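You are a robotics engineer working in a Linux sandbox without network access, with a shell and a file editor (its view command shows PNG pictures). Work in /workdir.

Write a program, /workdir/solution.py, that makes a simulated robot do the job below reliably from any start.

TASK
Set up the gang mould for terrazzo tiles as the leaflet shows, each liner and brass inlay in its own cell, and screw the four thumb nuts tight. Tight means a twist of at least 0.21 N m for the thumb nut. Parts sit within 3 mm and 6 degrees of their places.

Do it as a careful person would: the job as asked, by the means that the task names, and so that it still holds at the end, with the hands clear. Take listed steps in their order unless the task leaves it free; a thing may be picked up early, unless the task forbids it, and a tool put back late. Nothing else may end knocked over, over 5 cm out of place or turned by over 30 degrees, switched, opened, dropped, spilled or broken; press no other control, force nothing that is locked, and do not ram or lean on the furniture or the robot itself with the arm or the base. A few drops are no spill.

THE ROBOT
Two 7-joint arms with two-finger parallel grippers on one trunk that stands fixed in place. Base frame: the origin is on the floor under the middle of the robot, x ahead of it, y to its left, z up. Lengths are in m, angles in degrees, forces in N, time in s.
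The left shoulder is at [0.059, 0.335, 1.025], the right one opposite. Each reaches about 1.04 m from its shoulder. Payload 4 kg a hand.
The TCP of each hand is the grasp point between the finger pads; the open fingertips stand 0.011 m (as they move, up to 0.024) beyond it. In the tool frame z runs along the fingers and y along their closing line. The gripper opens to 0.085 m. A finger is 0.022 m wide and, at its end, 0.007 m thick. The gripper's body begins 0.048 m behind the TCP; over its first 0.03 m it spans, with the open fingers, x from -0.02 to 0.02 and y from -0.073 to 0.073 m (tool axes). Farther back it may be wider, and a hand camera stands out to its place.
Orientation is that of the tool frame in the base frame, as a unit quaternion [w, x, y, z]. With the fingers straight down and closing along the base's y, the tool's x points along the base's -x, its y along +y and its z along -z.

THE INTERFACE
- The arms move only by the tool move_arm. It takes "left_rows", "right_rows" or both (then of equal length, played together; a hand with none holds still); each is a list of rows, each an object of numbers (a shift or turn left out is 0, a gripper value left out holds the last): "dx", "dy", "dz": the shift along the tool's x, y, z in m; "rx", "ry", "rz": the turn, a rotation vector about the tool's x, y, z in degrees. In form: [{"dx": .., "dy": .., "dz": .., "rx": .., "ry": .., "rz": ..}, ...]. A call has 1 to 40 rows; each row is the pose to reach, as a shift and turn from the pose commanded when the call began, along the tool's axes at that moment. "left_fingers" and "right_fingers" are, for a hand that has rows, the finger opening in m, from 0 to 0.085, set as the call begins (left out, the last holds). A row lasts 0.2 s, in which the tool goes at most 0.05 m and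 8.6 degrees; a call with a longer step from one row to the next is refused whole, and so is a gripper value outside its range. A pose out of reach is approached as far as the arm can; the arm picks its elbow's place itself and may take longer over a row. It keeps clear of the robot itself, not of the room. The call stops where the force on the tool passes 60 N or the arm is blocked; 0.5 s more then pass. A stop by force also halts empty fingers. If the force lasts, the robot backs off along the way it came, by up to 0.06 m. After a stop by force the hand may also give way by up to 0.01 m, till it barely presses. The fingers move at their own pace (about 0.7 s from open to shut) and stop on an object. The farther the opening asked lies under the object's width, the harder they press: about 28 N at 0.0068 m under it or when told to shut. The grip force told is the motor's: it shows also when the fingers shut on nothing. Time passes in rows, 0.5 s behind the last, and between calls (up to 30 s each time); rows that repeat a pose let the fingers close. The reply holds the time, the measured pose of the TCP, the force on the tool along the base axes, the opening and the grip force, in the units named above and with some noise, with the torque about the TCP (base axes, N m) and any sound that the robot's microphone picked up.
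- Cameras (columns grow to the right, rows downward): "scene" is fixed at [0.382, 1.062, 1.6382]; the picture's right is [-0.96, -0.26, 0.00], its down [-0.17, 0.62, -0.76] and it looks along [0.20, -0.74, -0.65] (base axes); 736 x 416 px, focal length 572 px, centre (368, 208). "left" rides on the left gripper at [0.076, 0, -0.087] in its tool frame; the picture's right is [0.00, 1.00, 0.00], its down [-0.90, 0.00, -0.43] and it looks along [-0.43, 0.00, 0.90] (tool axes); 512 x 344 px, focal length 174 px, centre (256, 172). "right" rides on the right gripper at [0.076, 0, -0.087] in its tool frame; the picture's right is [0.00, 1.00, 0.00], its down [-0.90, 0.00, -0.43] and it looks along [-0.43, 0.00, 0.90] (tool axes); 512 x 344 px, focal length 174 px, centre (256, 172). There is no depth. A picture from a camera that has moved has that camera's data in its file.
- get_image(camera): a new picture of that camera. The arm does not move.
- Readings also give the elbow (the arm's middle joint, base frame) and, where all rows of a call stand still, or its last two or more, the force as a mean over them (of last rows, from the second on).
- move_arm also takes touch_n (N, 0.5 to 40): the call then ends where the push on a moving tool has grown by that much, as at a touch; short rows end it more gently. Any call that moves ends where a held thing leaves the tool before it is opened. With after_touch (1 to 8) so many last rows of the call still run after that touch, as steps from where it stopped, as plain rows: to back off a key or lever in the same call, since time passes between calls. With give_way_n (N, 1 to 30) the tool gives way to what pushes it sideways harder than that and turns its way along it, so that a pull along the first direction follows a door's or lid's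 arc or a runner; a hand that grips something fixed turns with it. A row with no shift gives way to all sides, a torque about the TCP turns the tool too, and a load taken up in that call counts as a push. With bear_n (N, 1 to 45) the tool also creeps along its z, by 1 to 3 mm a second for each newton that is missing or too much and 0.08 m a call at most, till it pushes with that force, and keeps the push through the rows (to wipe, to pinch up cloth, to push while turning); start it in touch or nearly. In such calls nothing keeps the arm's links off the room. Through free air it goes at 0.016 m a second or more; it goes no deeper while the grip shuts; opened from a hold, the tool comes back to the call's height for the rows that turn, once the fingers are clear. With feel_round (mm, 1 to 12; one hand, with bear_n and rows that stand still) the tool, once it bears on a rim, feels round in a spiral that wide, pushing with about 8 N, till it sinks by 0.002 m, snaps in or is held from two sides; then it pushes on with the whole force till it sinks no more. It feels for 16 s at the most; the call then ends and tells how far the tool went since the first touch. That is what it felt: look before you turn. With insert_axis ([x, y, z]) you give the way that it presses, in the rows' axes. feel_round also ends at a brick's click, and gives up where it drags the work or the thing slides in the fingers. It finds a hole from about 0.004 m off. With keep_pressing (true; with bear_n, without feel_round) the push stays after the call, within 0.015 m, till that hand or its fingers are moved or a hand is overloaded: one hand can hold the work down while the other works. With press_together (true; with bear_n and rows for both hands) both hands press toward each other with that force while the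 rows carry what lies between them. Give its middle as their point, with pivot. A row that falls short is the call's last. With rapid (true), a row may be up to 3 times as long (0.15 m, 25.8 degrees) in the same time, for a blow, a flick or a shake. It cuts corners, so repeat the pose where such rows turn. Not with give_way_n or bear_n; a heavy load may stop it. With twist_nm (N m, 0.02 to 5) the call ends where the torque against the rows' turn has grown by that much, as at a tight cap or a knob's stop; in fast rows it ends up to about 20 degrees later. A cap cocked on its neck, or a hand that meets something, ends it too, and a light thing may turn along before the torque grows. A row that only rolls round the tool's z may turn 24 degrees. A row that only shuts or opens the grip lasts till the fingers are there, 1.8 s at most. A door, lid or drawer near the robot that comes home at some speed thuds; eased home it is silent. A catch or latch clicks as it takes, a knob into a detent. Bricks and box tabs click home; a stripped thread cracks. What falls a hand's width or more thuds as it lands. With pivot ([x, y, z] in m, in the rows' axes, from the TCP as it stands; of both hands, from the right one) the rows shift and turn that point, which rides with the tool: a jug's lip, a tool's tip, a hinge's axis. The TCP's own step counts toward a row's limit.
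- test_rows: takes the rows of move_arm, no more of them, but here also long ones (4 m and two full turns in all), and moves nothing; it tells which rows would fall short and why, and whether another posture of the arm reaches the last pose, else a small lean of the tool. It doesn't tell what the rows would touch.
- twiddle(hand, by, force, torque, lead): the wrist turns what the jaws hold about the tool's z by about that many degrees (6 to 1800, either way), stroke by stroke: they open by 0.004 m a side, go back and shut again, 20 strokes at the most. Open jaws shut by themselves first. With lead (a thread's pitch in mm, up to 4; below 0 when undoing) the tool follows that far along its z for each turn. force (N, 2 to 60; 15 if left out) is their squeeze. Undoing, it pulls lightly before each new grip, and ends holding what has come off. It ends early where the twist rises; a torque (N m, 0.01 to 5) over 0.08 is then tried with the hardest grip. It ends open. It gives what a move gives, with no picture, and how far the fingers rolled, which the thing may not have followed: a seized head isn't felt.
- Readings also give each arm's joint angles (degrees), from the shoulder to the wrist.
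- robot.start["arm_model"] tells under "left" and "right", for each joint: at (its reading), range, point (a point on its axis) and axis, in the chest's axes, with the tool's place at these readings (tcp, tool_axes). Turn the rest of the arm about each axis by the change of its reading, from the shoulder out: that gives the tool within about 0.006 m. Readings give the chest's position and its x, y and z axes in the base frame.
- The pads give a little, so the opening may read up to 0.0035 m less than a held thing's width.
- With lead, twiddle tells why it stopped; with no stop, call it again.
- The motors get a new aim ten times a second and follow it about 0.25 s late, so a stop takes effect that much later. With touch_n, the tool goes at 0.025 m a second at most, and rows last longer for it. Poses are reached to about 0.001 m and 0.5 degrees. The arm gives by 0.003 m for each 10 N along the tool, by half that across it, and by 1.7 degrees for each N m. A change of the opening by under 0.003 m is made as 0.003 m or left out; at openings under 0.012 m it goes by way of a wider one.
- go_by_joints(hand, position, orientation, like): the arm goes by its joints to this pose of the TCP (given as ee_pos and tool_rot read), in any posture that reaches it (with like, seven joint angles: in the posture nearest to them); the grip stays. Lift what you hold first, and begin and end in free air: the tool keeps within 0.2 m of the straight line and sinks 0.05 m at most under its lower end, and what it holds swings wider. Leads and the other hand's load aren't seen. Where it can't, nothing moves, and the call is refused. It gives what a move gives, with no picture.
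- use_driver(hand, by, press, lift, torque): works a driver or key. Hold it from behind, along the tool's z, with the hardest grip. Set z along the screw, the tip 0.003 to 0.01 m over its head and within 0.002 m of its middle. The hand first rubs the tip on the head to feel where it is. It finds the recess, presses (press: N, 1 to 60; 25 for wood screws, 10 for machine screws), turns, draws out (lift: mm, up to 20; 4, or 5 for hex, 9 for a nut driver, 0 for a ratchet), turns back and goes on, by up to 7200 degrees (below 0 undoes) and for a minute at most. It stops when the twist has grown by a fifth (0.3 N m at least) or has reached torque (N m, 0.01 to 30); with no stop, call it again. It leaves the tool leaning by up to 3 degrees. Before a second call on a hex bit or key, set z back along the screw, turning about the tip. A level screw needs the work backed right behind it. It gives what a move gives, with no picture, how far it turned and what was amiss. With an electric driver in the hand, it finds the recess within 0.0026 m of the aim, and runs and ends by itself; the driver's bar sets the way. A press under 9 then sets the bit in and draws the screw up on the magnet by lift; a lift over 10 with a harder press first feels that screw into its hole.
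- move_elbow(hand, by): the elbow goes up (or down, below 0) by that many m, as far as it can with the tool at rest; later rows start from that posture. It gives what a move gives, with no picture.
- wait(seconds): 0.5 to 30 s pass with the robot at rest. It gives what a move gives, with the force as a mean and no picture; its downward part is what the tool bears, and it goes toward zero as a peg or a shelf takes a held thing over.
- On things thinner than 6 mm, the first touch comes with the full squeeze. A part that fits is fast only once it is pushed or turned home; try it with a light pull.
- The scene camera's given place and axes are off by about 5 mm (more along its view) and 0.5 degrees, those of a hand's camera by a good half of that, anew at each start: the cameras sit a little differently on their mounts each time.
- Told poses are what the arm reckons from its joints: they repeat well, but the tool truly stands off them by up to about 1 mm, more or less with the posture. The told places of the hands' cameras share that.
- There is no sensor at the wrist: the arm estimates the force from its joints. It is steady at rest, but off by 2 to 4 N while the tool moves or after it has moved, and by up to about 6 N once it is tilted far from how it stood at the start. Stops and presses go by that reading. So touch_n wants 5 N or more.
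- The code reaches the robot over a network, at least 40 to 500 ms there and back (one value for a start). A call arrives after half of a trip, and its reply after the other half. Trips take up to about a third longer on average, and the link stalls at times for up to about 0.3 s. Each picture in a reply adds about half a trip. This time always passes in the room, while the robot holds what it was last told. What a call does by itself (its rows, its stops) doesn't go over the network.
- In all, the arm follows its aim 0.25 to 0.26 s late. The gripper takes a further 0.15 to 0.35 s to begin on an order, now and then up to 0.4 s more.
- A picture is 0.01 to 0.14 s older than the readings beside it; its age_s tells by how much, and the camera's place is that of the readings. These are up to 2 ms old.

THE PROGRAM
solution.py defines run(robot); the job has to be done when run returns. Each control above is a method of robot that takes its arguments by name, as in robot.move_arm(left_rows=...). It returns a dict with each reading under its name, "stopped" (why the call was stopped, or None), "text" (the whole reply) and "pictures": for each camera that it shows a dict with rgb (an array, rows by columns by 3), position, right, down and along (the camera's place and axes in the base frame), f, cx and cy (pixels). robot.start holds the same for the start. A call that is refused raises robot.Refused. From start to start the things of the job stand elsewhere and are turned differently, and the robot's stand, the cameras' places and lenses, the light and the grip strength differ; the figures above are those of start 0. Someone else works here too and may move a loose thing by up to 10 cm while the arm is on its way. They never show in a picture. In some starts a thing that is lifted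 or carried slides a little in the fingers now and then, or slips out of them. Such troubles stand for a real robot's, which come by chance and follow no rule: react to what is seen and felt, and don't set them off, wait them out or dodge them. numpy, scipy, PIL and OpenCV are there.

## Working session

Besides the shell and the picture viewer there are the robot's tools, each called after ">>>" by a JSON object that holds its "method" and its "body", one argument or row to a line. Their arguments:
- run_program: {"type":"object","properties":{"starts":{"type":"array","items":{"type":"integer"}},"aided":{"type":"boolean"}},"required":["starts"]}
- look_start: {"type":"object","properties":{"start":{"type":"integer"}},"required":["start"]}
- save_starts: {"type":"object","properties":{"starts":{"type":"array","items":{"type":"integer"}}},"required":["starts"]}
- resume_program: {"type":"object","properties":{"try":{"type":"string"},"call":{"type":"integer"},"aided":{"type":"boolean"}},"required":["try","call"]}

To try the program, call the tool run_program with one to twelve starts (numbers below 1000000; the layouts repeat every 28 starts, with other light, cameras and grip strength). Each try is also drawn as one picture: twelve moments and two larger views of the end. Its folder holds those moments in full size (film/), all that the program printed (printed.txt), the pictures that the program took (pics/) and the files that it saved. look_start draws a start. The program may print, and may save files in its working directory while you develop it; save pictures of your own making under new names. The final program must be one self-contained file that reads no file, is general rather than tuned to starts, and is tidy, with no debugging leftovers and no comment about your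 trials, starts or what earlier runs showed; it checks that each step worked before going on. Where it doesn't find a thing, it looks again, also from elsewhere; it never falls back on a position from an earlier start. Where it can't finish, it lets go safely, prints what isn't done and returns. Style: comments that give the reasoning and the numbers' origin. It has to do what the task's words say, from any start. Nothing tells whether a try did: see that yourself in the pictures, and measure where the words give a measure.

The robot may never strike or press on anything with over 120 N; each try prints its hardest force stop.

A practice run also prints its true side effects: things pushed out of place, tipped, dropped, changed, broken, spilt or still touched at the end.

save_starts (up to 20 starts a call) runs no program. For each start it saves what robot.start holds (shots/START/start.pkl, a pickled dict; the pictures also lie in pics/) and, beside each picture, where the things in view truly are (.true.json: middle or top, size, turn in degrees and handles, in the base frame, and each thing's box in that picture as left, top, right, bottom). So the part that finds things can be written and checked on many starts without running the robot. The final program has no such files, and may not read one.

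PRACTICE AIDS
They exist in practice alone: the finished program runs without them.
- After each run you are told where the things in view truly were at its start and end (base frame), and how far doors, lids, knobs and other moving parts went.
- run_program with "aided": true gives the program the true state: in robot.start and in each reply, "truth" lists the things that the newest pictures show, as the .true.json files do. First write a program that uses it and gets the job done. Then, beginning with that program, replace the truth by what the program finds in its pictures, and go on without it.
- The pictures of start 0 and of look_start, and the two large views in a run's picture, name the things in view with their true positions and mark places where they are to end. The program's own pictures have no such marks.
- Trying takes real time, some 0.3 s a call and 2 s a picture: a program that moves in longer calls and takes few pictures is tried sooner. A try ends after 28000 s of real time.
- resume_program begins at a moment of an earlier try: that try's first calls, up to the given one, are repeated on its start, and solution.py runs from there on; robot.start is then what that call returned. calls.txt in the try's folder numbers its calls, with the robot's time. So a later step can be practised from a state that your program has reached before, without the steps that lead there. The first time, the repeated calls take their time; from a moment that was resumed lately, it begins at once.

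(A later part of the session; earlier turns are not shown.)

```bash
cd /workdir && cat src/30_vision.py src/35_find.py
```

```text
# ---------------------------------------------------------------------------
# Pictures, and fitting a model's edges to them
# ---------------------------------------------------------------------------

# Colours are told apart relative to the bench's wood, which takes out the light and
# the camera's cast. Each is a box in (red over blue, green over both, brightness),
# all as logarithms; brass is the wall's colour or the dark inside of an inlay.
COLOURS = {
    "wood": [((-0.2, -0.12, -1.2), (0.4, 0.12, 0.7))],
    "white": [((-0.6, -0.2, 0.18), (-0.16, 0.15, 9))],
    "grey": [((-0.7, -0.2, -1.7), (-0.17, 0.15, 0.35))],
    "dark": [((-0.7, -0.3, -9), (-0.15, 0.2, -0.42)), ((-0.7, -0.3, -9), (0.15, 0.2, -1.2))],
    "blue": [((-9, -0.3, -9), (-0.72, 0.2, 9))],
    "green": [((-9, 0.2, -9), (0.15, 9, 9))],
    "red": [((0.25, -9, -9), (9, -0.3, 9))],
    "yellow": [((0.2, 0.13, -1.3), (9, 9, 9))],
    "brass": [((0.42, -0.2, -9), (9, 9, -0.3)), ((-9, -9, -9), (9, 9, -1.9))],
    "black": [((-9, -9, -9), (9, 9, -1.9))],
}


class View:
    """One picture of a hand camera, with what is needed to measure in it."""

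    def __init__(self, picture, lens, opening):
        self.rgb = np.ascontiguousarray(picture["rgb"], np.uint8)
        self.focal = picture["f"]
        self.centre = np.array([picture["cx"], picture["cy"]]) - 0.5  # pixel middles
        axes = np.column_stack([picture["right"], picture["down"], picture["along"]])
        self.told = shift(*picture["position"])
        self.told[:3, :3] = Rotation.from_matrix(axes).as_matrix()
        self.tool = self.told @ inv(CAMERA)   # finer than the rounded quaternion
        self.lens, self.opening = lens, opening
        smooth = cv2.GaussianBlur(self.rgb.astype(np.float32), (0, 0), 0.6)
        self.slopes = np.concatenate([cv2.Sobel(smooth, cv2.CV_32F, i, 1 - i, scale=1 / 8)
                                      for i in (1, 0)], 2).astype(np.float16)
        self.size = np.array(self.rgb.shape[1::-1])

    def free(self):
        """The pixels that the hand leaves free; its model is coarse, so it is grown by three."""
        hand = self.outline(hand_shape(self.opening).in_view, self.tool)
        return cv2.dilate(hand, np.ones((7, 7))) == 0

    @property
    def camera(self):
        return self.told @ self.lens.mount

    @property
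    def eye(self):
        return self.camera[:3, 3]

    def project(self, points):
        local = apply(inv(self.camera), points)
        return self.focal * local[..., :2] / np.maximum(local[..., 2:], 1e-3) + self.centre

    def on_level(self, pixels, z):
        """Where the sight lines through these pixels meet the height z."""
        flat_rays = (np.asarray(pixels, float) - self.centre) / self.focal
        rays = np.concatenate([flat_rays, np.ones_like(flat_rays[..., :1])], -1)
        rays = rays @ self.camera[:3, :3].T
        return self.eye + rays * ((z - self.eye[2]) / np.minimum(rays[..., 2:], -1e-3))

    def pick(self, image, pixels, *layer):
        """The image's values at the nearest pixels; zero at and beyond its border."""
        column, row = np.moveaxis(pixels.round().astype(int), -1, 0)
        width, height = self.size
        inside = (column > 2) & (row > 2) & (column < width - 3) & (row < height - 3)
        return image[(*layer, row * inside, column * inside)] * inside

    def outline(self, solids, pose):
        """A mask of the pixels that these solids cover."""
        mask = np.zeros(self.rgb.shape[:2], np.uint8)
        for solid in solids:
            corners = np.clip(self.project(apply(pose, solid.corners)), -5000, 5000)
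            cv2.fillConvexPoly(mask, cv2.convexHull(corners.round().astype(np.int32)), 1)
        return mask

    def tones(self):
        red, green, blue = cv2.split(np.log(cv2.GaussianBlur(self.rgb, (0, 0), 0.7) + np.float32(8)))
        return cv2.merge([red - blue, green - (red + blue) / 2, (red + green + blue) / 3])

    def masks(self):
        tones = self.tones() - self.lens.wood
        return {name: sum(cv2.inRange(tones, *box) // 255 for box in boxes) > 0
                for name, boxes in COLOURS.items()}

    def crests(self):
        """For eight directions: how clear an edge runs through each pixel, from 0 to 255."""
        slopes, layers = self.slopes.astype(np.float32), []
        grid = np.stack(np.meshgrid(*map(np.arange, self.size)), -1).astype(np.float32)
        normals = polygon(1, 16)[:8].astype(np.float32)
        steep = [np.linalg.norm(slopes[..., :3] * x + slopes[..., 3:] * y, axis=-1) for x, y in normals]
        for i, across in enumerate(steep):
            ahead, behind = (cv2.remap(across, grid + s * normals[i], None, cv2.INTER_LINEAR)
                             for s in (1, -1))
            peak = (across >= np.maximum(ahead, behind)) & (across > 1.5 * steep[i - 4])
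            layers.append(peak * (across > Matches.FAINT) * across / (across + Matches.CLEAR))
        return (np.array(layers) * 255).astype(np.uint8)

    def ridges(self):
        """The crests, widened by a pixel on each side for a coarse search."""
        return np.array([cv2.add(cv2.dilate(layer, np.ones((3, 3))) // 2, cv2.blur(layer, (3, 3)))
                         for layer in self.crests])

    def ridge_at(self, pixels, normals):
        """How clearly edges with these normals show at the pixels, from 0 to 1."""
        layer = np.round(np.arctan2(normals[..., 1], normals[..., 0]) / np.pi * 8).astype(int) % 8
        return self.pick(self.ridges, pixels, layer) / 255

    def hidden(self, points, things):
        """Which points lie off the picture, behind the hand or behind (shape, pose) things."""
        hidden, camera = ~self.pick(self.free, self.project(points)), self.eye
        for shape, pose in things:
            back = inv(pose)
            eye, local = apply(back, camera), apply(back, points)
            rays, ways = unit(local - eye), shape.middles - eye
            near = (ways ** 2).sum(1) - (rays @ ways.T) ** 2 < shape.radii ** 2
            for i in np.flatnonzero(near.any(0)):
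                some = near[:, i] & ~hidden
                hidden[some] = shape.solids[i].hides(eye, local[some])
        return hidden

    def edges_of(self, shape, pose, others=()):
        """The samples of a shape's edges that this picture should show."""
        samples = shape.samples
        sight = unit(apply(inv(pose), self.eye) - samples[:, :3])
        a, b = (samples[:, 6:9] * sight).sum(1), (samples[:, 9:12] * sight).sum(1)
        samples = samples[np.where(samples[:, 13] > 0, a * b < 0, np.maximum(a, b) > 0.03)]
        return samples[~self.hidden(apply(pose, samples[:, :3]), [(shape, pose), *others])]

    def lay(self, samples, pose):
        """Pixel, normal and length in pixels of edge samples."""
        pixels = self.project(apply(pose, samples[:, :3]))
        ahead = self.project(apply(pose, samples[:, :3] + samples[:, 3:6] * samples[:, 12:13]))
        along = ahead - pixels
        return pixels, unit(along)[:, ::-1] * (1, -1), np.linalg.norm(along, axis=1)

    def contrast(self, pixels, normals):
        """The change of colour per pixel across an edge, and that along it."""
        low = np.clip(pixels.min((0, 1)).astype(int) - 2, 0, self.size - 4)
        high = np.maximum(pixels.max((0, 1)).astype(int) + 4, low + 4)
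        slopes = self.slopes[low[1]:high[1], low[0]:high[0]].astype(np.float32)
        where = (pixels - low).astype(np.float32)
        dx, dy = (cv2.remap(slopes[..., i:i + 3], where, None, cv2.INTER_CUBIC) for i in (0, 3))
        nx, ny = normals[..., :1], normals[..., 1:]
        across = np.linalg.norm(dx * nx + dy * ny, axis=-1)
        along = np.linalg.norm(dx * ny - dy * nx, axis=-1)
        return across, along


class Lens:
    """What is learnt about one camera: its true pose, seen from its told one, and its cast."""

    def __init__(self):
        self.mount, self.wood = np.eye(4), None

    def learn_wood(self, views):
        """Bare wood is the commonest warm, fairly bright tone in pictures of the bench."""
        tones = np.concatenate([view.tones()[:170:3, 130:380:3].reshape(-1, 3) for view in views])
        warm = (tones[:, 0] > 0.12) & (tones[:, 0] < 0.8) & (np.abs(tones[:, 1]) < 0.15)
        bright = tones[:, 2] > np.percentile(tones[warm, 2], 15)
        self.wood = np.median(tones[warm & bright], 0)


class Matches:
    """The edges that a picture shows near a model's edges, up to three for each sample."""

    STEP = 0.5      # pixels between the points of a profile
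    FAINT = 3.0     # grey levels per pixel: about what grain and wood figure give
    CLEAR = 10.0    # an edge of this contrast counts half

    def __init__(self, view, samples, pose, reach):
        self.view, self.samples = view, samples
        self.pixels, self.normals, length = view.lay(samples, pose)
        self.length = np.minimum(length, 3.0)
        offsets = np.arange(-reach - self.STEP, reach + 1.5 * self.STEP, self.STEP)
        normals = self.normals[:, None]
        across, along = view.contrast(self.pixels[:, None] + normals * offsets[:, None], normals)
        before, here, after = across[:, :-2], across[:, 1:-1], across[:, 2:]
        peak = (here > before) & (here >= after) & (here > self.FAINT)
        peak &= here > 1.5 * along[:, 1:-1]
        where = offsets[1:-1] + self.STEP * 0.5 * (before - after) / np.minimum(
            before - 2 * here + after, -1e-6)
        strength = np.where(peak, here / (here + self.CLEAR), 0.0)
        best = np.argsort(-strength, axis=1)[:, :3]
        self.strength = np.take_along_axis(strength, best, 1)
        self.offset = np.take_along_axis(np.where(peak, where, 0.0), best, 1)

    def errors(self, pose, scale):
        """Points, their misses in pixels, and weights that fade out beyond the scale."""
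        points = apply(pose, self.samples[:, :3])
        moved = ((self.view.project(points) - self.pixels) * self.normals).sum(1)
        miss = moved[:, None] - self.offset
        weight = self.strength * np.exp(-0.5 * (miss / scale) ** 2)
        rows, best = np.arange(len(miss)), weight.argmax(1)
        return points, miss[rows, best], weight[rows, best] * self.length

    def gradient(self, points):
        """How each miss changes as its point moves in the room."""
        local = apply(inv(self.view.camera), points)
        depth = local[:, 2:]
        outward = (self.normals * local[:, :2]).sum(1, keepdims=True) / depth
        return (np.c_[self.normals, -outward] * self.view.focal / depth) @ self.view.camera[:3, :3].T


def lever(points, gradient, frame):
    """Change of the misses with a small step of the points in the given frame."""
    local, pull = apply(inv(frame), points), gradient @ frame[:3, :3]
    return np.c_[pull, np.cross(local, pull)]


def spread(x, y, z, rx, ry, rz):
    """Standard deviations of a pose along and about its own axes, from mm and degrees."""
    return np.array([x * MM, y * MM, z * MM, rx * DEG, ry * DEG, rz * DEG])


# Neighbouring samples of an edge err together, so a pixel of edge tells far less
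# than its own scatter suggests; this weighs the picture against what is known.
PIXEL_NOISE = 1.0


class Fit:
    """A pose with the share of the model's visible edge length that the pictures confirm."""

    def __init__(self, pose, support=0.0, length=0.0):
        self.pose, self.support, self.length = pose, support, length


def fit_shape(shape, start, views, loose, others=(), reaches=(3, 2, 1.5), axes=np.eye(4), first=None):
    """Fit a pose to the pictures, within the deviations `loose` from the start along the shape's `axes`.

    Edges are sought within `reaches` pixels, in turn, beginning from the start or a `first` guess.
    """
    pose, matches = start if first is None else first, []
    for reach in reaches:
        seen = [(view, view.edges_of(shape, pose, others)) for view in views]
        matches = [Matches(view, samples, pose, reach) for view, samples in seen if len(samples)]
        for scale in np.array([0.6, 0.45, 0.3, 0.3]) * reach:
            normal = np.diag(loose ** -2.0)
            pull = -to_step(inv(start @ axes) @ pose @ axes) / loose ** 2
            for match in matches:
                points, miss, weight = match.errors(pose, scale)
                rate = lever(points, match.gradient(points), pose @ axes)
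                weight = weight / max(PIXEL_NOISE, scale) ** 2
                normal = normal + rate.T @ (rate * weight[:, None])
                pull = pull - rate.T @ (miss * weight)
            pose = pose @ axes @ from_step(np.linalg.solve(normal, pull)) @ inv(axes)
    length = sum(match.length.sum() for match in matches)
    support = sum(match.errors(pose, 0.7)[2].sum() for match in matches)
    return Fit(pose, support / max(length, 1.0), length)


def fit_mount(views):
    """Find the camera's true place on its mount from where it sees the open finger pads."""
    lens, prior = views[0].lens, spread(1.6, 1.6, 3, 0.2, 0.2, 0.2) ** -2.0   # its usual error
    # The pads have parallel edges a few pixels apart, so all likely shifts are tried first.
    steps = np.arange(-7, 7.1, 0.7) * MM
    offsets, score = np.array(list(itertools.product(steps, steps, 1.5 * steps[::2]))), 0.0
    for view in views:
        samples = pad_edges(view.opening)
        points = apply(view.tool, samples[:, :3]) - (offsets @ view.told[:3, :3].T)[:, None]
        score += view.ridge_at(view.project(points), view.lay(samples, view.tool)[1]).mean(1)
    lens.mount = shift(*offsets[score.argmax()])
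    for reach in (2, 1.5, 1.5):
        matches = [Matches(view, pad_edges(view.opening), view.tool, reach) for view in views]
        for scale in np.array([0.6, 0.45, 0.3, 0.3]) * reach:
            normal, pull = np.diag(prior), -prior * to_step(lens.mount)
            for match in matches:
                points, miss, weight = match.errors(match.view.tool, scale)
                rate = -lever(points, match.gradient(points), match.view.camera)
                weight = weight / max(PIXEL_NOISE, scale) ** 2
                normal = normal + rate.T @ (rate * weight[:, None])
                pull = pull - rate.T @ (miss * weight)
            lens.mount = lens.mount @ from_step(np.linalg.solve(normal, pull))


# ---------------------------------------------------------------------------
# Finding parts: colour says where to try, the edges say what lies there and how
# ---------------------------------------------------------------------------

LEVELS = (TABLE, BOARD, BOARD + 8 * MM)   # the third is the rack's battens
BENCH = np.array([(FRONT, -0.72), (0.95, 0.76)])   # the part of it that the hands can reach
CELL = 2 * MM                        # grid of the colour maps
FOUND = 0.14                         # least merit of a true find
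CLEARLY = 0.2                        # the same where any attitude is tried, as chance then fits better
STANDING = spread(3, 3, 1, 0.05, 0.05, 6)   # doubts about a first guess, and about a part seen before
LEANING = spread(3, 3, 1.5, 6, 6, 6)
KNOWN = spread(3, 3, 0.3, 0.05, 0.05, 6)
HABIT = 1.15                         # how much better a new reading must fit than the old one


def level_grid(area, z):
    xs, ys = (np.arange(low, high, CELL) for low, high in area.T)
    return np.stack([*np.meshgrid(xs, ys), np.full((len(ys), len(xs)), z)], -1)


def nearness(view, points):
    """Near pictures count most: they are the sharpest and show the least sheen."""
    return ((points - view.eye) ** 2).sum(-1) ** -3


def colour_map(colour, views, area, z):
    """For each place at height z, the share of the pictures that show this colour there."""
    points = level_grid(area, z)
    hits, total = np.zeros((2, *points.shape[:2]), np.float32)
    for view in views:
        pixels = view.project(points)
        weight = view.pick(view.free, pixels) * nearness(view, points)
        hits += weight * view.pick(view.masks[colour], pixels)
        total += weight
    return hits / np.maximum(total, 1.0), points


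def footprint(kind, yaw):
    """A filter that answers 1 to a patch with the kind's outline and nothing around it."""
    half = int(np.hypot(*kind.size[:2]) / 2 / CELL) + 6
    corners = apply(turn(Z, yaw), kind.corners)[:, :2] / CELL + half
    inside = np.zeros((2 * half + 1,) * 2, np.uint8)
    cv2.fillConvexPoly(inside, cv2.convexHull(corners.round().astype(np.int32)), 1)
    ring = cv2.dilate(inside, np.ones((11, 11))) - cv2.dilate(inside, np.ones((3, 3)))
    return (inside / inside.sum() - 0.7 * ring / ring.sum()).astype(np.float32)


def guesses(kind, views, area, count, taken=()):
    """Level poses at which the kind's colour fills its outline, best first."""
    oblong = kind.size[:2].max() > 1.3 * kind.size[:2].min()
    yaws = np.arange(0, 180, max(3.0, 0.6 / kind.size[:2].max())) if oblong else [0.0]
    top = PLATE * MM if kind is BASE else kind.size[2] * (1.0 if kind.size[0] > 0.2 else 0.7)
    levels = [TABLE] if kind is BASE else LEVELS[::2] if kind.size[0] > 0.2 else [BOARD]
    peaks = None
    for level in levels:
        seen, points = colour_map(kind.colour, views, area, level + top)
        for other, pose in taken:
            local = apply(inv(pose), points)[..., :2]
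            seen[(np.abs(local) < other.size[:2] / 2 + 2 * MM).all(-1)] = 0
        for yaw in yaws:
            score = cv2.filter2D(seen, -1, footprint(kind, yaw), borderType=cv2.BORDER_CONSTANT)
            layer = np.stack([score, np.full_like(score, yaw), np.full_like(score, level)], -1)
            peaks = layer if peaks is None else np.where(layer[..., :1] > peaks[..., :1], layer, peaks)
    poses = []
    while len(poses) < count and peaks[..., 0].max() > 0.25:
        at = np.unravel_index(peaks[..., 0].argmax(), seen.shape)
        poses.append(flat(*points[at][:2], peaks[at][2], peaks[at][1]))
        local = apply(inv(poses[-1]), points)[..., :2]
        peaks[(np.abs(local) < 0.7 * kind.size[:2] + 3 * MM).all(-1), 0] = 0
    return poses


def best_views(kind, pose, views, count):
    """The pictures that show the most of a part's edges; of one hand, as the two differ a little."""
    lengths = [view.lay(view.edges_of(kind.shape, pose), pose)[2].sum() for view in views]
    good = [views[i] for i in np.argsort(lengths)[::-1] if lengths[i] > 0.12 * max(lengths)]
    return [view for view in good if view.lens is good[0].lens][:count]


def merit(kind, fit, views, others):
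    """A fit's support, lowered where the pictures show other colours or edges within its outline."""
    coloured = covered = explained = total = 1.0
    for view in views:
        outline = view.outline(kind.shape.solids, fit.pose)
        free = view.outline(kind.shape.vague, fit.pose) == 0
        for shape, pose in others:
            if pose[2, 3] + shape.middles[:, 2].max() > fit.pose[2, 3]:
                free &= view.outline(shape.solids, pose) == 0
        drawn = np.zeros_like(outline)
        samples = view.edges_of(kind.shape, fit.pose, others)
        for share in np.linspace(-0.5, 0.5, 5):
            points = samples[:, :3] + share * samples[:, 3:6] * samples[:, 12:13]
            column, row = view.project(apply(fit.pose, points)).round().astype(int).clip(0, view.size - 1).T
            drawn[row, column] = 1
        near = (cv2.dilate(outline, np.ones((7, 7))) > 0) & view.free
        edges, free = view.crests[:, near].max(0) ** 2.0, free[near]
        drawn = cv2.dilate(drawn, np.ones((3, 3)))[near] > 0
        # Over other parts, stray edges may be theirs; there the usual three quarters count as explained.
        explained += edges @ (drawn * np.where(free, 1.0, 0.75))
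        total += edges @ (drawn | free)
        coloured += (view.masks[kind.colour] & view.free)[outline > 0].sum()
        covered += view.free[outline > 0].sum()
    return fit.support * min(1.0, 0.2 + coloured / covered) * explained / total


def attitudes(kind, guess):
    """The ways in which a part may lie at a guessed place, in groups of like poses."""
    long = kind.size[0] > 0.1
    if kind.period < 180:
        yaws = np.arange(0, max(kind.period, 1), 10)
    else:
        yaws = [flip + off * (1.5 if long else 4) for flip in range(0, kind.period, 180)
                for off in range(-2, 3)]
    middle = apply(guess, kind.middle)
    turns = [turn(Z, yaw_of(guess) + yaw) for yaw in yaws]
    for level in {BASE: [TABLE], DIVIDERS: [BOARD]}.get(kind, LEVELS[::2] if long else LEVELS[:2]):
        yield [shift(*middle[:2], level) @ spin for spin in turns]
    if kind in (SIDES, STRAPS):   # a bar that lies off centre tips over one of the rack's battens
        yield [shift(*middle[:2], LEVELS[2]) @ spin @ turn(Y, lean) for lean in (-5, 5) for spin in turns]
    # A small part may lean, with its low edge on the bench and its foot on a board's edge.
    for lean in () if kind.size[0] > 0.07 else (13,) if kind.size[0] > 0.04 else (19, 30, 42):
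        poses = [shift(*middle[:2]) @ turn(axis, lean) @ shift(*-kind.middle) @ spin
                 for axis in (X, -X, Y, -Y) for spin in turns]
        yield [rested(kind, pose, TABLE) for pose in poses]


def lattice(first, second, reach=(9, 9), step=1.5):
    """Shifts along two directions, up to so many mm."""
    steps = [np.arange(-far, far + 0.1, step) * MM for far in reach]
    return np.array(list(itertools.product(*steps))) @ [first, second]


def sweep(kind, poses, offsets, views, others):
    """The poses, each at its best offset by the edges and the colour under the model, best first."""
    scores = []
    for pose in poses:
        edges, colour, lengths = np.zeros(len(offsets)), 0.0, 1e-6
        for view in views:
            samples = view.edges_of(kind.shape, pose, others)
            if not len(samples):
                continue
            _, normals, length = view.lay(samples, pose)
            count = 150 if kind.size[0] > 0.1 else 70
            some = np.linspace(0, len(samples) - 1, count).astype(int)
            pixels = view.project(apply(pose, np.r_[samples[some, :3], kind.body]) + offsets[:, None])
            free = view.pick(view.free, pixels)
            ridges = view.ridge_at(pixels[:, :count], normals[some]) * free[:, :count]
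            hits = view.pick(view.masks[kind.colour], pixels[:, count:]) * free[:, count:]
            edges += length.sum() * ridges.mean(1)
            colour += length.sum() * hits.sum(1) / np.maximum(free[:, count:].sum(1), 1)
            lengths += length.sum()
        scores.append(edges / lengths * (0.3 + colour / lengths))
    return [shift(*offsets[scores[i].argmax()]) @ poses[i] for i in np.argsort(-np.max(scores, 1))]


def settle(kind, start, views, others, room, doubt):
    """Fit a resting part from a start, within a doubt along the room's axes. Gives merit and pose."""
    axes = inv(start) @ shift(*apply(start, kind.middle))
    fit = fit_shape(kind.shape, start, views, doubt * (1, 1, 1, 1, 1, 1 if kind.period or askew(start) else 0.01), others, axes=axes)
    score, pose = merit(kind, fit, views, others), fit.pose
    if doubt is LEANING:   # it has more freedom to match by chance
        score *= 0.93 if tilt_of(pose) > 0.55 * tilt_of(start) else 0.0
    else:
        pose = shift(*apply(pose, kind.middle)) @ turn(Z, yaw_of(pose @ inv(start))) @ inv(axes)
    # Depth is what pictures tell worst: slide along the sight line till the lowest corner is on a level.
    sight, low = pose[:3, 3] - views[0].eye, apply(pose, kind.corners)[:, 2].min()
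    rise = min(np.r_[LEVELS, apply(start, kind.corners)[:, 2].min()] - low, key=abs)
    pose = shift(*sight * rise / sight[2]) @ pose
    return score * (0.6 if room and not room.bears(kind, pose) else 1.0), pose


def best(finds):
    return max(finds, key=lambda find: find[0])


def identify(kind, guess, views, others, room):
    """The best pose of a kind of part near a guessed one, with its merit."""
    views, finds = best_views(kind, guess, views, 3), [(0.0, guess)]
    for poses in attitudes(kind, guess) if views else ():
        finds += [settle(kind, pose, views, others, room, STANDING if upright(pose) else LEANING)
                  for pose in sweep(kind, poses, lattice(X, Y), views, others)[:2]]
    return best(finds)


def follow_up(kind, pose, view, others, room):
    """A resting part's pose in a new picture. A bar moved along itself looks much the same."""
    along = unit(pose[:3, 0] * (1, 1, 0)) if kind.size[0] > 0.1 else X
    offsets = lattice(along, np.cross(Z, along), (105 if kind.size[0] > 0.1 else 9, 9))
    score, near = settle(kind, pose, [view], others, room, KNOWN)
    swept = sweep(kind, [pose], offsets, [view], others)[0]
    return best([(score * HABIT, near), settle(kind, swept, [view], others, room, KNOWN)])


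def find_board(kind, load, beside, views):
    """The pose of the board under some points and beside others: its rim is a step up in brightness."""
    reach = kind.size[:2] + 0.02
    points = level_grid(np.array([load.mean(0)[:2] - reach, load.mean(0)[:2] + reach]), BOARD)
    steps, total = np.zeros((2, 2, *points.shape[:2]), np.float32)
    for view in views:
        pixels, tones = view.project(points), view.tones() - view.lens.wood
        wood = view.free & (cv2.inRange(tones, *COLOURS["wood"][0]) > 0)
        bright = view.pick(tones[..., 2], pixels)
        weight = view.pick(wood, pixels) * nearness(view, points)
        for axis in (0, 1):
            both = np.minimum(np.roll(weight, 1, 1 - axis), np.roll(weight, -1, 1 - axis))
            step = np.roll(bright, -1, 1 - axis) - np.roll(bright, 1, 1 - axis)
            steps[axis] += both * np.clip(step, -0.15, 0.15)
            total[axis] += both
    steps /= np.maximum(total, 1.0)
    finds = []
    half = int(np.hypot(*kind.size[:2]) / 2 / CELL) + 2
    for yaw in np.arange(-8, 8.1, 0.7):
        corners = apply(turn(Z, yaw), np.c_[rectangle(*kind.size[:2]), np.zeros(4)])[:, :2]
        score = 0.0
        for i, (axis, sign) in enumerate(((1, 1), (0, -1), (1, -1), (0, 1))):
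            line = np.zeros((2 * half + 1,) * 2, np.uint8)
            ends = ((corners[[i, (i + 1) % 4]] / CELL + half) * 16).round().astype(int)
            cv2.line(line, *map(tuple, ends.tolist()), 255, 1, cv2.LINE_AA, 4)
            edge = cv2.filter2D(sign * steps[axis], -1, line / np.float32(line.sum()))
            score = score + np.sqrt(np.maximum(edge, 0))   # four fair edges beat one strong one
        for marks, weight, margin in ((load, 0.6 / len(load), 0.0), (beside, -0.3, -0.005)):
            for mark in marks:
                local = apply(turn(Z, -yaw), mark - points)[..., :2]
                score += weight * (np.abs(local) < kind.size[:2] / 2 + margin).all(-1)
        score[points[..., 0] - kind.size[0] / 2 < FRONT + 0.015] = 0   # not the bench's own edge
        at = np.unravel_index(score.argmax(), score.shape)
        finds.append((score[at], flat(*points[at][:2], TABLE, yaw)))
    return best(finds)[1]
```

```bash
cd /workdir && cat src/37_strays.py src/40_arms.py
```

```text
# ---------------------------------------------------------------------------
# Finding a part that has fallen, and may lie anywhere and anyhow
# ---------------------------------------------------------------------------

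class Evidence:
    """What a picture says about a missing part: each pixel votes for it or against it.

    A pixel of the part's colour votes for it, unless a known thing there accounts for that colour.
    Deep shadow, which takes all colour away, has no vote.
    """

    # In shade or sheen these are taken for one another.
    ALIKE = {"grey": ("grey", "dark"), "dark": ("dark", "grey"), "brass": ("brass", "yellow"),
             "yellow": ("yellow", "brass")}
    CHANCE = 0.25   # how clear an edge seems along any line through a cluttered picture
    BAND = 8        # pixels: an edge counts as much as a band of votes this wide

    def __init__(self, view, colour, things):
        self.view, alike = view, self.ALIKE.get(colour, [colour])
        ends = view.on_level(np.stack(np.meshgrid(*map(np.arange, view.size)), -1), TABLE)
        shares, known = np.ones(ends.shape[:2]), np.zeros(ends.shape[:2], np.uint8)
        for thing in things:
            back = inv(thing.pose)
            for solid in thing.kind.shape.solids:
                at = np.nonzero(view.outline([solid], thing.pose))
                enters = solid.span(apply(back, view.eye), apply(back, ends[at]), 0.0)[0]
                wall = view.eye[2] + enters * (TABLE - view.eye[2]) < thing.middle[2] + thing.kind.size[2] / 2 - MM
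                same = (thing.kind.colour in alike) | (wall & (thing.kind is SIDES and "grey" in alike))
                known[at] = np.where(enters < shares[at], same, known[at])
                shares[at] = np.minimum(shares[at], enters)
        self.depth = (shares * np.linalg.norm(ends - view.eye, axis=-1)).astype(np.float32)
        shown = view.masks[colour] & ~(view.masks["black"] & (colour == "brass"))
        shown |= view.masks["yellow"] & (colour == "brass")
        shown &= (cv2.dilate(known, np.ones((5, 5))) == 0) & (ends[..., 0] > FRONT - 0.02)
        against = ~np.any([view.masks[name] for name in ("black", *alike)], 0)
        self.votes = cv2.GaussianBlur((shown * np.float32(1) - against) * view.free, (0, 0), 1.0)

    def sees(self, points):
        """The points' pixels, and which of the points no known thing hides."""
        pixels, distance = self.view.project(points), np.linalg.norm(points - self.view.eye, axis=-1)
        return pixels, self.view.pick(self.depth, pixels) > (distance - 3 * MM) * self.view.pick(self.view.free, pixels)

    def at(self, points):
        pixels, seen = self.sees(points)
        return self.view.pick(self.votes, pixels) * seen

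    def weigh(self, surface, edges):
        """The votes within the outline of a surface and the clearness of its edges, in square pixels.

        Both hold many poses' samples, in the room. Also tells which points of the surface are seen.
        """
        view, (points, normals), (places, along, a, b) = self.view, surface, edges
        (pixels, seen), sight = self.sees(points), view.eye - points
        area = np.maximum((normals * sight).sum(-1), 0) * view.focal ** 2 / (sight ** 2).sum(-1) ** 1.5
        votes = (area * view.pick(self.votes, pixels) * seen).sum(-1)
        (pixels, shown), sight = self.sees(places), view.eye - places
        along = view.project(places + along) - pixels
        shown &= (np.maximum((a * sight).sum(-1), (b * sight).sum(-1)) > 0) & view.pick(view.free, pixels)
        clear = view.ridge_at(pixels, along[..., ::-1] * (1, -1)) - self.CHANCE
        return votes + self.BAND * (clear * shown * np.linalg.norm(along, axis=-1)).sum(-1), seen


def traces(kind, evidence, area, trail, count):
    """Where the pictures agree most that there is something of the kind's colour, near a trail of points."""
    blur, layers = min(kind.size[:2].min() / 4 + 0.004, 0.012) / CELL, []
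    heights = TABLE + np.arange(6, 60, 8) * MM
    for z in heights:
        points, votes, total = level_grid(area, z), 0.0, 1.0
        for one in evidence:
            weight = one.view.pick(one.view.free, one.view.project(points)) * nearness(one.view, points)
            votes, total = votes + weight * np.maximum(one.at(points), -0.3), total + weight
        layers.append(cv2.GaussianBlur(np.maximum(votes / total, 0), (0, 0), blur))
    score, height, found = np.max(layers, 0), heights[np.argmax(layers, 0)], []
    # A part that falls comes to rest within a hand's breadth or so, and nobody moves one farther.
    score /= 1 + (KDTree(np.array(trail)[:, :2]).query(points[..., :2])[0] / 0.1) ** 4
    while len(found) < count and score.max() > 0.05:
        at = np.unravel_index(score.argmax(), score.shape)
        found.append(np.r_[points[at][:2], height[at]])
        score[np.linalg.norm(points - points[at], axis=-1) < 0.05] = 0
    return found


def surface_of(kind, count):
    """Points scattered evenly over a kind's hull, and its outward normals there."""
    hull, random = ConvexHull(kind.corners), np.random.default_rng(0)
    corners = kind.corners[hull.simplices]
    areas = np.linalg.norm(np.cross(corners[:, 1] - corners[:, 0], corners[:, 2] - corners[:, 0]), axis=1)
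    faces = np.searchsorted(np.cumsum(areas), (np.arange(count) + 0.5) / count * areas.sum())
    shares = random.dirichlet(np.ones(3), count)
    return (corners[faces] * shares[..., None]).sum(1), hull.equations[faces, :3] * hull.area / count


def grope(kind, point, evidence, count):
    """Poses near a point at which the kind's outline takes in the most votes, best first.

    Many random poses each climb by random steps that get smaller.
    """
    random = np.random.default_rng(0)
    surface = np.array(surface_of(kind, 120))
    edges = kind.shape.samples[kind.shape.samples[:, 13] == 0]
    stride = len(edges) / 120
    edges = edges[(np.arange(120) * stride).astype(int)]
    edges = np.array([edges[:, :3], edges[:, 3:6] * edges[:, 12:13] * stride, edges[:, 6:9], edges[:, 9:12]])
    for samples in (surface, edges):
        samples[0] -= kind.middle
    arms = np.sqrt((kind.size ** 2).sum() - kind.size ** 2) / 2   # how far a turn about each axis carries the corners
    whole = sum(np.linalg.norm(surface[1], axis=1).sum() / 4 * one.view.focal ** 2 / ((point - one.view.eye) ** 2).sum()
                for one in evidence)

    def votes(turns, places):
        placed = [samples[:, None] @ np.swapaxes(turns, 1, 2) for samples in (surface, edges)]
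        for samples in placed:
            samples[0] += places[:, None]
        scores, seen = zip(*[one.weigh(*placed) for one in evidence])
        # What no picture sees of the surface is likely sunk into something, and counts twice against it.
        return sum(scores) - 2 * whole * (1 - np.any(seen, 0).mean(1))

    turns, places = Rotation.random(400, random).as_matrix(), np.tile(point, (400, 1))
    scores = votes(turns, places)
    for number, step in enumerate(np.geomspace(kind.size.max() / 5, 0.5 * MM, 200)):
        turned = turns @ Rotation.from_rotvec(random.normal(0, np.minimum(step / arms, 0.5), places.shape)).as_matrix()
        moved = places + (turns @ random.normal(0, step * kind.size ** 0.5 / kind.size.max() ** 0.5 / 2, places.shape)[..., None])[..., 0]
        trials = votes(turned, moved)
        better = trials > scores
        turns[better], places[better], scores[better] = turned[better], moved[better], trials[better]
        keep = np.argsort(-scores)[:max(400 - 3 * number, 60)]
        turns, places, scores = turns[keep], places[keep], scores[keep]
    poses = []
    for rotation, place in zip(turns, places):
        pose = shift(*place)
        pose[:3, :3] = rotation
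        pose = pose @ shift(*-kind.middle)
        if all(differ(kind, pose, other) > 3 * MM for other in poses):
            poses.append(pose)
    return poses[:count]


def differ(kind, a, b):
    """How far the corners of a part in one pose are at most from those in another."""
    return np.linalg.norm(apply(a, kind.corners)[:, None] - apply(b, kind.corners), axis=-1).min(1).max()


def flipped(kind, pose):
    """The poses in which a part's main body has the same outline as in this one."""
    core = shift(*kind.middle if kind is DIVIDERS else kind.shape.solids[0].middle)
    return [pose @ core @ turn(axis, 180) @ inv(core) for axis in (X, Y, Z)]


def squared(kind, pose):
    """A pose that is close to one of the part's ways to lie on a level, made exactly that."""
    faces = kind.hull.normals @ pose[:3, :3].T
    down = faces[faces[:, 2].argmin()]
    if down[2] < -np.cos(4 * DEG):
        middle = shift(*apply(pose, kind.middle))
        pose = middle @ from_step(np.r_[0, 0, 0, np.cross(Z, down)]) @ inv(middle) @ pose
    # A part that is the same either way up is taken to be upright.
    return flipped(kind, pose)[1] if kind.reversible and tilt_of(pose) > 90 else pose


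def locate(kind, point, evidence, others, room):
    """The best pose of a part that lies near a point in any attitude, with its merit."""
    views = [one.view for one in evidence]

    def refined(start, doubt):
        fit = fit_shape(kind.shape, start, views, doubt, others, (4, 3, 2, 1.5), shift(*kind.middle))
        return merit(kind, fit, views, others) * (1.0 if room.bears(kind, fit.pose) else 0.6), fit.pose

    doubt, starts = spread(3, 3, 3, 8, 8, 8), grope(kind, point, evidence, 8)
    finds = [refined(pose, doubt) for start in starts for pose in [start] + flipped(kind, start)]
    finds += [refined(pose, doubt) for pose in [best(finds)[1]] + flipped(kind, best(finds)[1])]
    score, pose = best(finds)
    return score, squared(kind, pose)


# ---------------------------------------------------------------------------
# The arms
# ---------------------------------------------------------------------------

HANDS = ("left", "right")
SIGN = {"left": 1, "right": -1}          # the right arm is the left one's mirror image
DOWN = turn(Y, 180)                      # fingers down, camera toward the robot
UPPER_ARM, FOREARM, WRIST = 0.4208, 0.3143, 0.3095   # lengths, from the arm model
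REACH = 0.731                            # shoulder to wrist, with the elbow still bent by 12 degrees
OPEN = 0.085


def shoulder(hand):
    return np.array([0.06, 0.33 * SIGN[hand], 1.025])


def posture(hand, tools):
    """For tool poses (one or many): shoulder-to-wrist distance and joint angles, elbow up."""
    mirror = np.array([1, SIGN[hand], 1])
    axes = tools[..., :3, :3] * mirror * mirror[:, None]
    way = (tools[..., :3, 3] - WRIST * tools[..., :3, 2] - shoulder(hand)) * mirror
    stretch = np.linalg.norm(way, axis=-1)
    span = np.clip(stretch, 0.2, UPPER_ARM + FOREARM - 1e-4)
    heading = np.arctan2(way[..., 1], way[..., 0])
    lift = np.arccos(way[..., 2] / stretch) - np.arccos(
        (UPPER_ARM ** 2 + span ** 2 - FOREARM ** 2) / (2 * UPPER_ARM * span))
    bend = np.arccos((span ** 2 - UPPER_ARM ** 2 - FOREARM ** 2) / (2 * UPPER_ARM * FOREARM))
    forearm = Rotation.from_euler("ZY", np.stack([heading, lift + bend], -1).reshape(-1, 2))
    wrist = np.swapaxes(forearm.as_matrix().reshape(axes.shape), -1, -2) @ axes
    joints = [-heading, lift, 0 * lift, bend, np.arctan2(wrist[..., 1, 2], wrist[..., 0, 2]),
              np.arccos(np.clip(wrist[..., 2, 2], -1, 1)), np.arctan2(-wrist[..., 2, 1], wrist[..., 2, 0])]
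    return stretch, np.stack(joints, -1) / DEG


def tool_pose(position, twist, lean=np.zeros(3)):
    """Fingers down, leant by a rotation vector and then twisted about the vertical (degrees)."""
    return shift(*position) @ turn(Z, twist) @ turn(lean, 1) @ DOWN


def twist_and_lean(tool):
    twist = yaw_of(tool @ DOWN)
    return twist, to_step(turn(Z, -twist) @ tool @ DOWN)[3:] / DEG


def within_reach(hand, tool):
    """The tool pose, drawn level toward the shoulder as far as its reach demands."""
    way = tool[:3, 3] - WRIST * tool[:3, 2] - shoulder(hand)
    level = np.linalg.norm(way[:2])
    excess = level - np.sqrt(max(REACH ** 2 - way[2] ** 2, 0.01))
    return shift(*(-way[:2] / level * excess)) @ tool if excess > 0 else tool


def path(hand, start, goal, pace=0.04, swing=8.0):
    """Poses from start to goal, at most `pace` m and `swing` degrees apart."""
    (twist, lean), (last_twist, last_lean) = twist_and_lean(start), twist_and_lean(goal)
    # The last joint cannot go round, so the twist goes the way that this joint has to.
    change = posture(hand, goal)[1] - posture(hand, start)[1]
    wanted = -SIGN[hand] * (change[6] + change[0] + 0.5 * change[4])
    twisting = wanted + wrap(last_twist - twist - wanted)
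    if max(apart(start, goal) / np.array([0.1, 15])) < 1:
        twisting = wrap(twisting)
    way, leaning = goal[:3, 3] - start[:3, 3], last_lean - lean
    angle = np.hypot(np.linalg.norm(leaning), twisting)
    for count in itertools.count(int(max(np.linalg.norm(way) / pace, angle / swing)) + 1):
        poses = [within_reach(hand, tool_pose(
            start[:3, 3] + share * way, twist + share * twisting, lean + share * leaning))
            for share in np.arange(1, count + 1) / count]
        steps = np.array([apart(a, b) for a, b in zip([start] + poses, poses)])
        if (steps.max(0) < (0.049, 8.5)).all() or count > 150:   # a row's limits
            return poses


def passable(hand, poses):
    """Whether the wrist can follow these poses: off its stops and never straight."""
    wrist = posture(hand, np.array(poses))[1][:, 4:]
    return (np.abs(wrist) < (150, 115, 168)).all() and wrist[:, 1].min() > 12 and (
        np.abs(np.diff(wrist, axis=0)) < 35).all()


def abreast(poses, point):
    """The pose on the way through the poses that is nearest to a point."""
    way = [a @ from_step(share * to_step(inv(a) @ b))
           for a, b in zip(poses, poses[1:]) for share in np.linspace(0, 1, 21)]
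    return min(way, key=lambda pose: np.linalg.norm(pose[:3, 3] - point))


class Arm:
    """One arm with its gripper and camera."""

    STICK = spread(0.3, 0.3, 0.3, 0.12, 0.12, 0.12)   # how far the tool comes to rest off its aim

    def __init__(self, robot, hand, readings):
        self.robot, self.hand, self.readings = robot, hand, readings
        self.lens, self.home = Lens(), self.pose
        self.resync()

    @property
    def pose(self):
        w, x, y, z = self.readings[self.hand + "_tool_rot"]
        pose = shift(*self.readings[self.hand + "_ee_pos"])
        pose[:3, :3] = Rotation.from_quat([x, y, z, w]).as_matrix()
        return pose

    @property
    def joints(self):
        return np.array(self.readings[self.hand + "_joint angles"])

    @property
    def opening(self):
        return self.readings[self.hand + "_gripper_width"]

    @property
    def force(self):
        mean = self.readings.get(self.hand + "_mean force")
        return np.array(mean or self.readings[self.hand + "_force"])

    def note(self, reply):
        for hand in HANDS:
            self.readings.pop(hand + "_mean force", None)
        self.readings.update(reply)
        return reply["stopped"]

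    def resync(self, aim=None):
        """Rows count from the commanded pose; where a call has lost track of it, take a guess."""
        self.aim, self.doubt = self.pose if aim is None else aim, np.diag((3 * self.STICK) ** 2)

    def follow(self, goal):
        """Keep track of the commanded pose over a free move, with a Kalman filter.

        Rows are relative, so a slight error of the aim's turn grows into a shift on a
        long move; and a single reading is off by as much as the joints stick.
        """
        back = inv(goal) @ self.aim
        carry = np.kron(np.eye(2), back[:3, :3])
        carry[:3, 3:] = np.cross(back[:3, 3], back[:3, :3].T).T
        doubt = carry @ self.doubt @ carry.T + np.diag((0.3 * self.STICK) ** 2)
        gain = doubt @ np.linalg.inv(doubt + np.diag(self.STICK ** 2))
        self.aim = goal @ from_step(gain @ to_step(inv(goal) @ self.pose))
        self.doubt = doubt - gain @ doubt
        if self.is_off(goal):
            self.resync()

    def is_off(self, goal):
        return max(apart(goal, self.pose) / np.array([3 * MM, 2])) > 1

    def rows(self, poses):
        steps = [to_step(inv(self.aim) @ pose) / (1, 1, 1, DEG, DEG, DEG) for pose in poses]
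        return [dict(zip(("dx", "dy", "dz", "rx", "ry", "rz"), map(float, step))) for step in steps]

    def play(self, poses, fingers=None, free=True, **options):
        """Go through the poses, one a row; returns why the arm stopped early, if it did."""
        if fingers is not None:
            options[self.hand + "_fingers"] = float(np.clip(fingers, 0.0, OPEN))
        while poses:
            # A call has 40 rows at most, and a row's rotation must stay under half a turn.
            count = next((i for i, pose in enumerate(poses[:40])
                          if apart(self.aim, pose)[1] > 170), min(len(poses), 40))
            batch, poses = poses[:count], poses[count:]
            options[self.hand + "_rows"] = self.rows(batch)
            stopped = self.note(self.robot.move_arm(**options))
            if stopped and "touch_n" in options:   # the command stays on the way, abreast of the tool
                self.resync(abreast([self.aim] + batch, self.pose[:3, 3]))
            elif stopped or "bear_n" in options:
                self.resync()
            elif "out of reach" in self.readings["text"] and self.is_off(batch[-1]):
                self.resync()
                stopped = "the arm fell short"
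            elif free and not poses:
                self.follow(batch[-1])
            else:
                self.aim = batch[-1]
            if stopped:
                return stopped
        return None

    def move(self, *goals, pace=0.04, **options):
        poses = []
        for goal in goals:
            poses += path(self.hand, poses[-1] if poses else self.aim, goal, pace)
        return self.play(poses + poses[-1:], **options)

    def press(self, *goals, pace, force):
        """A move that may end in contact; tells whether the push grew to this force."""
        return self.move(*goals, pace=pace, touch_n=force, free=False) and self.readings["stopped"]

    def swing(self, goal):
        """Go by the joints into the elbow-up posture, which leaves the wrist the most play."""
        goal = within_reach(self.hand, goal)
        x, y, z, w = Rotation.from_matrix(goal[:3, :3]).as_quat()
        try:
            self.note(self.robot.go_by_joints(
                hand=self.hand, position=goal[:3, 3].tolist(), orientation=[w, x, y, z],
                like=posture(self.hand, goal)[1].tolist()))
        except self.robot.Refused:
            return False
        self.resync()
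        return True

    def look(self):
        picture = self.robot.get_image(camera=self.hand)["pictures"][self.hand]
        return View(picture, self.lens, self.opening)
```

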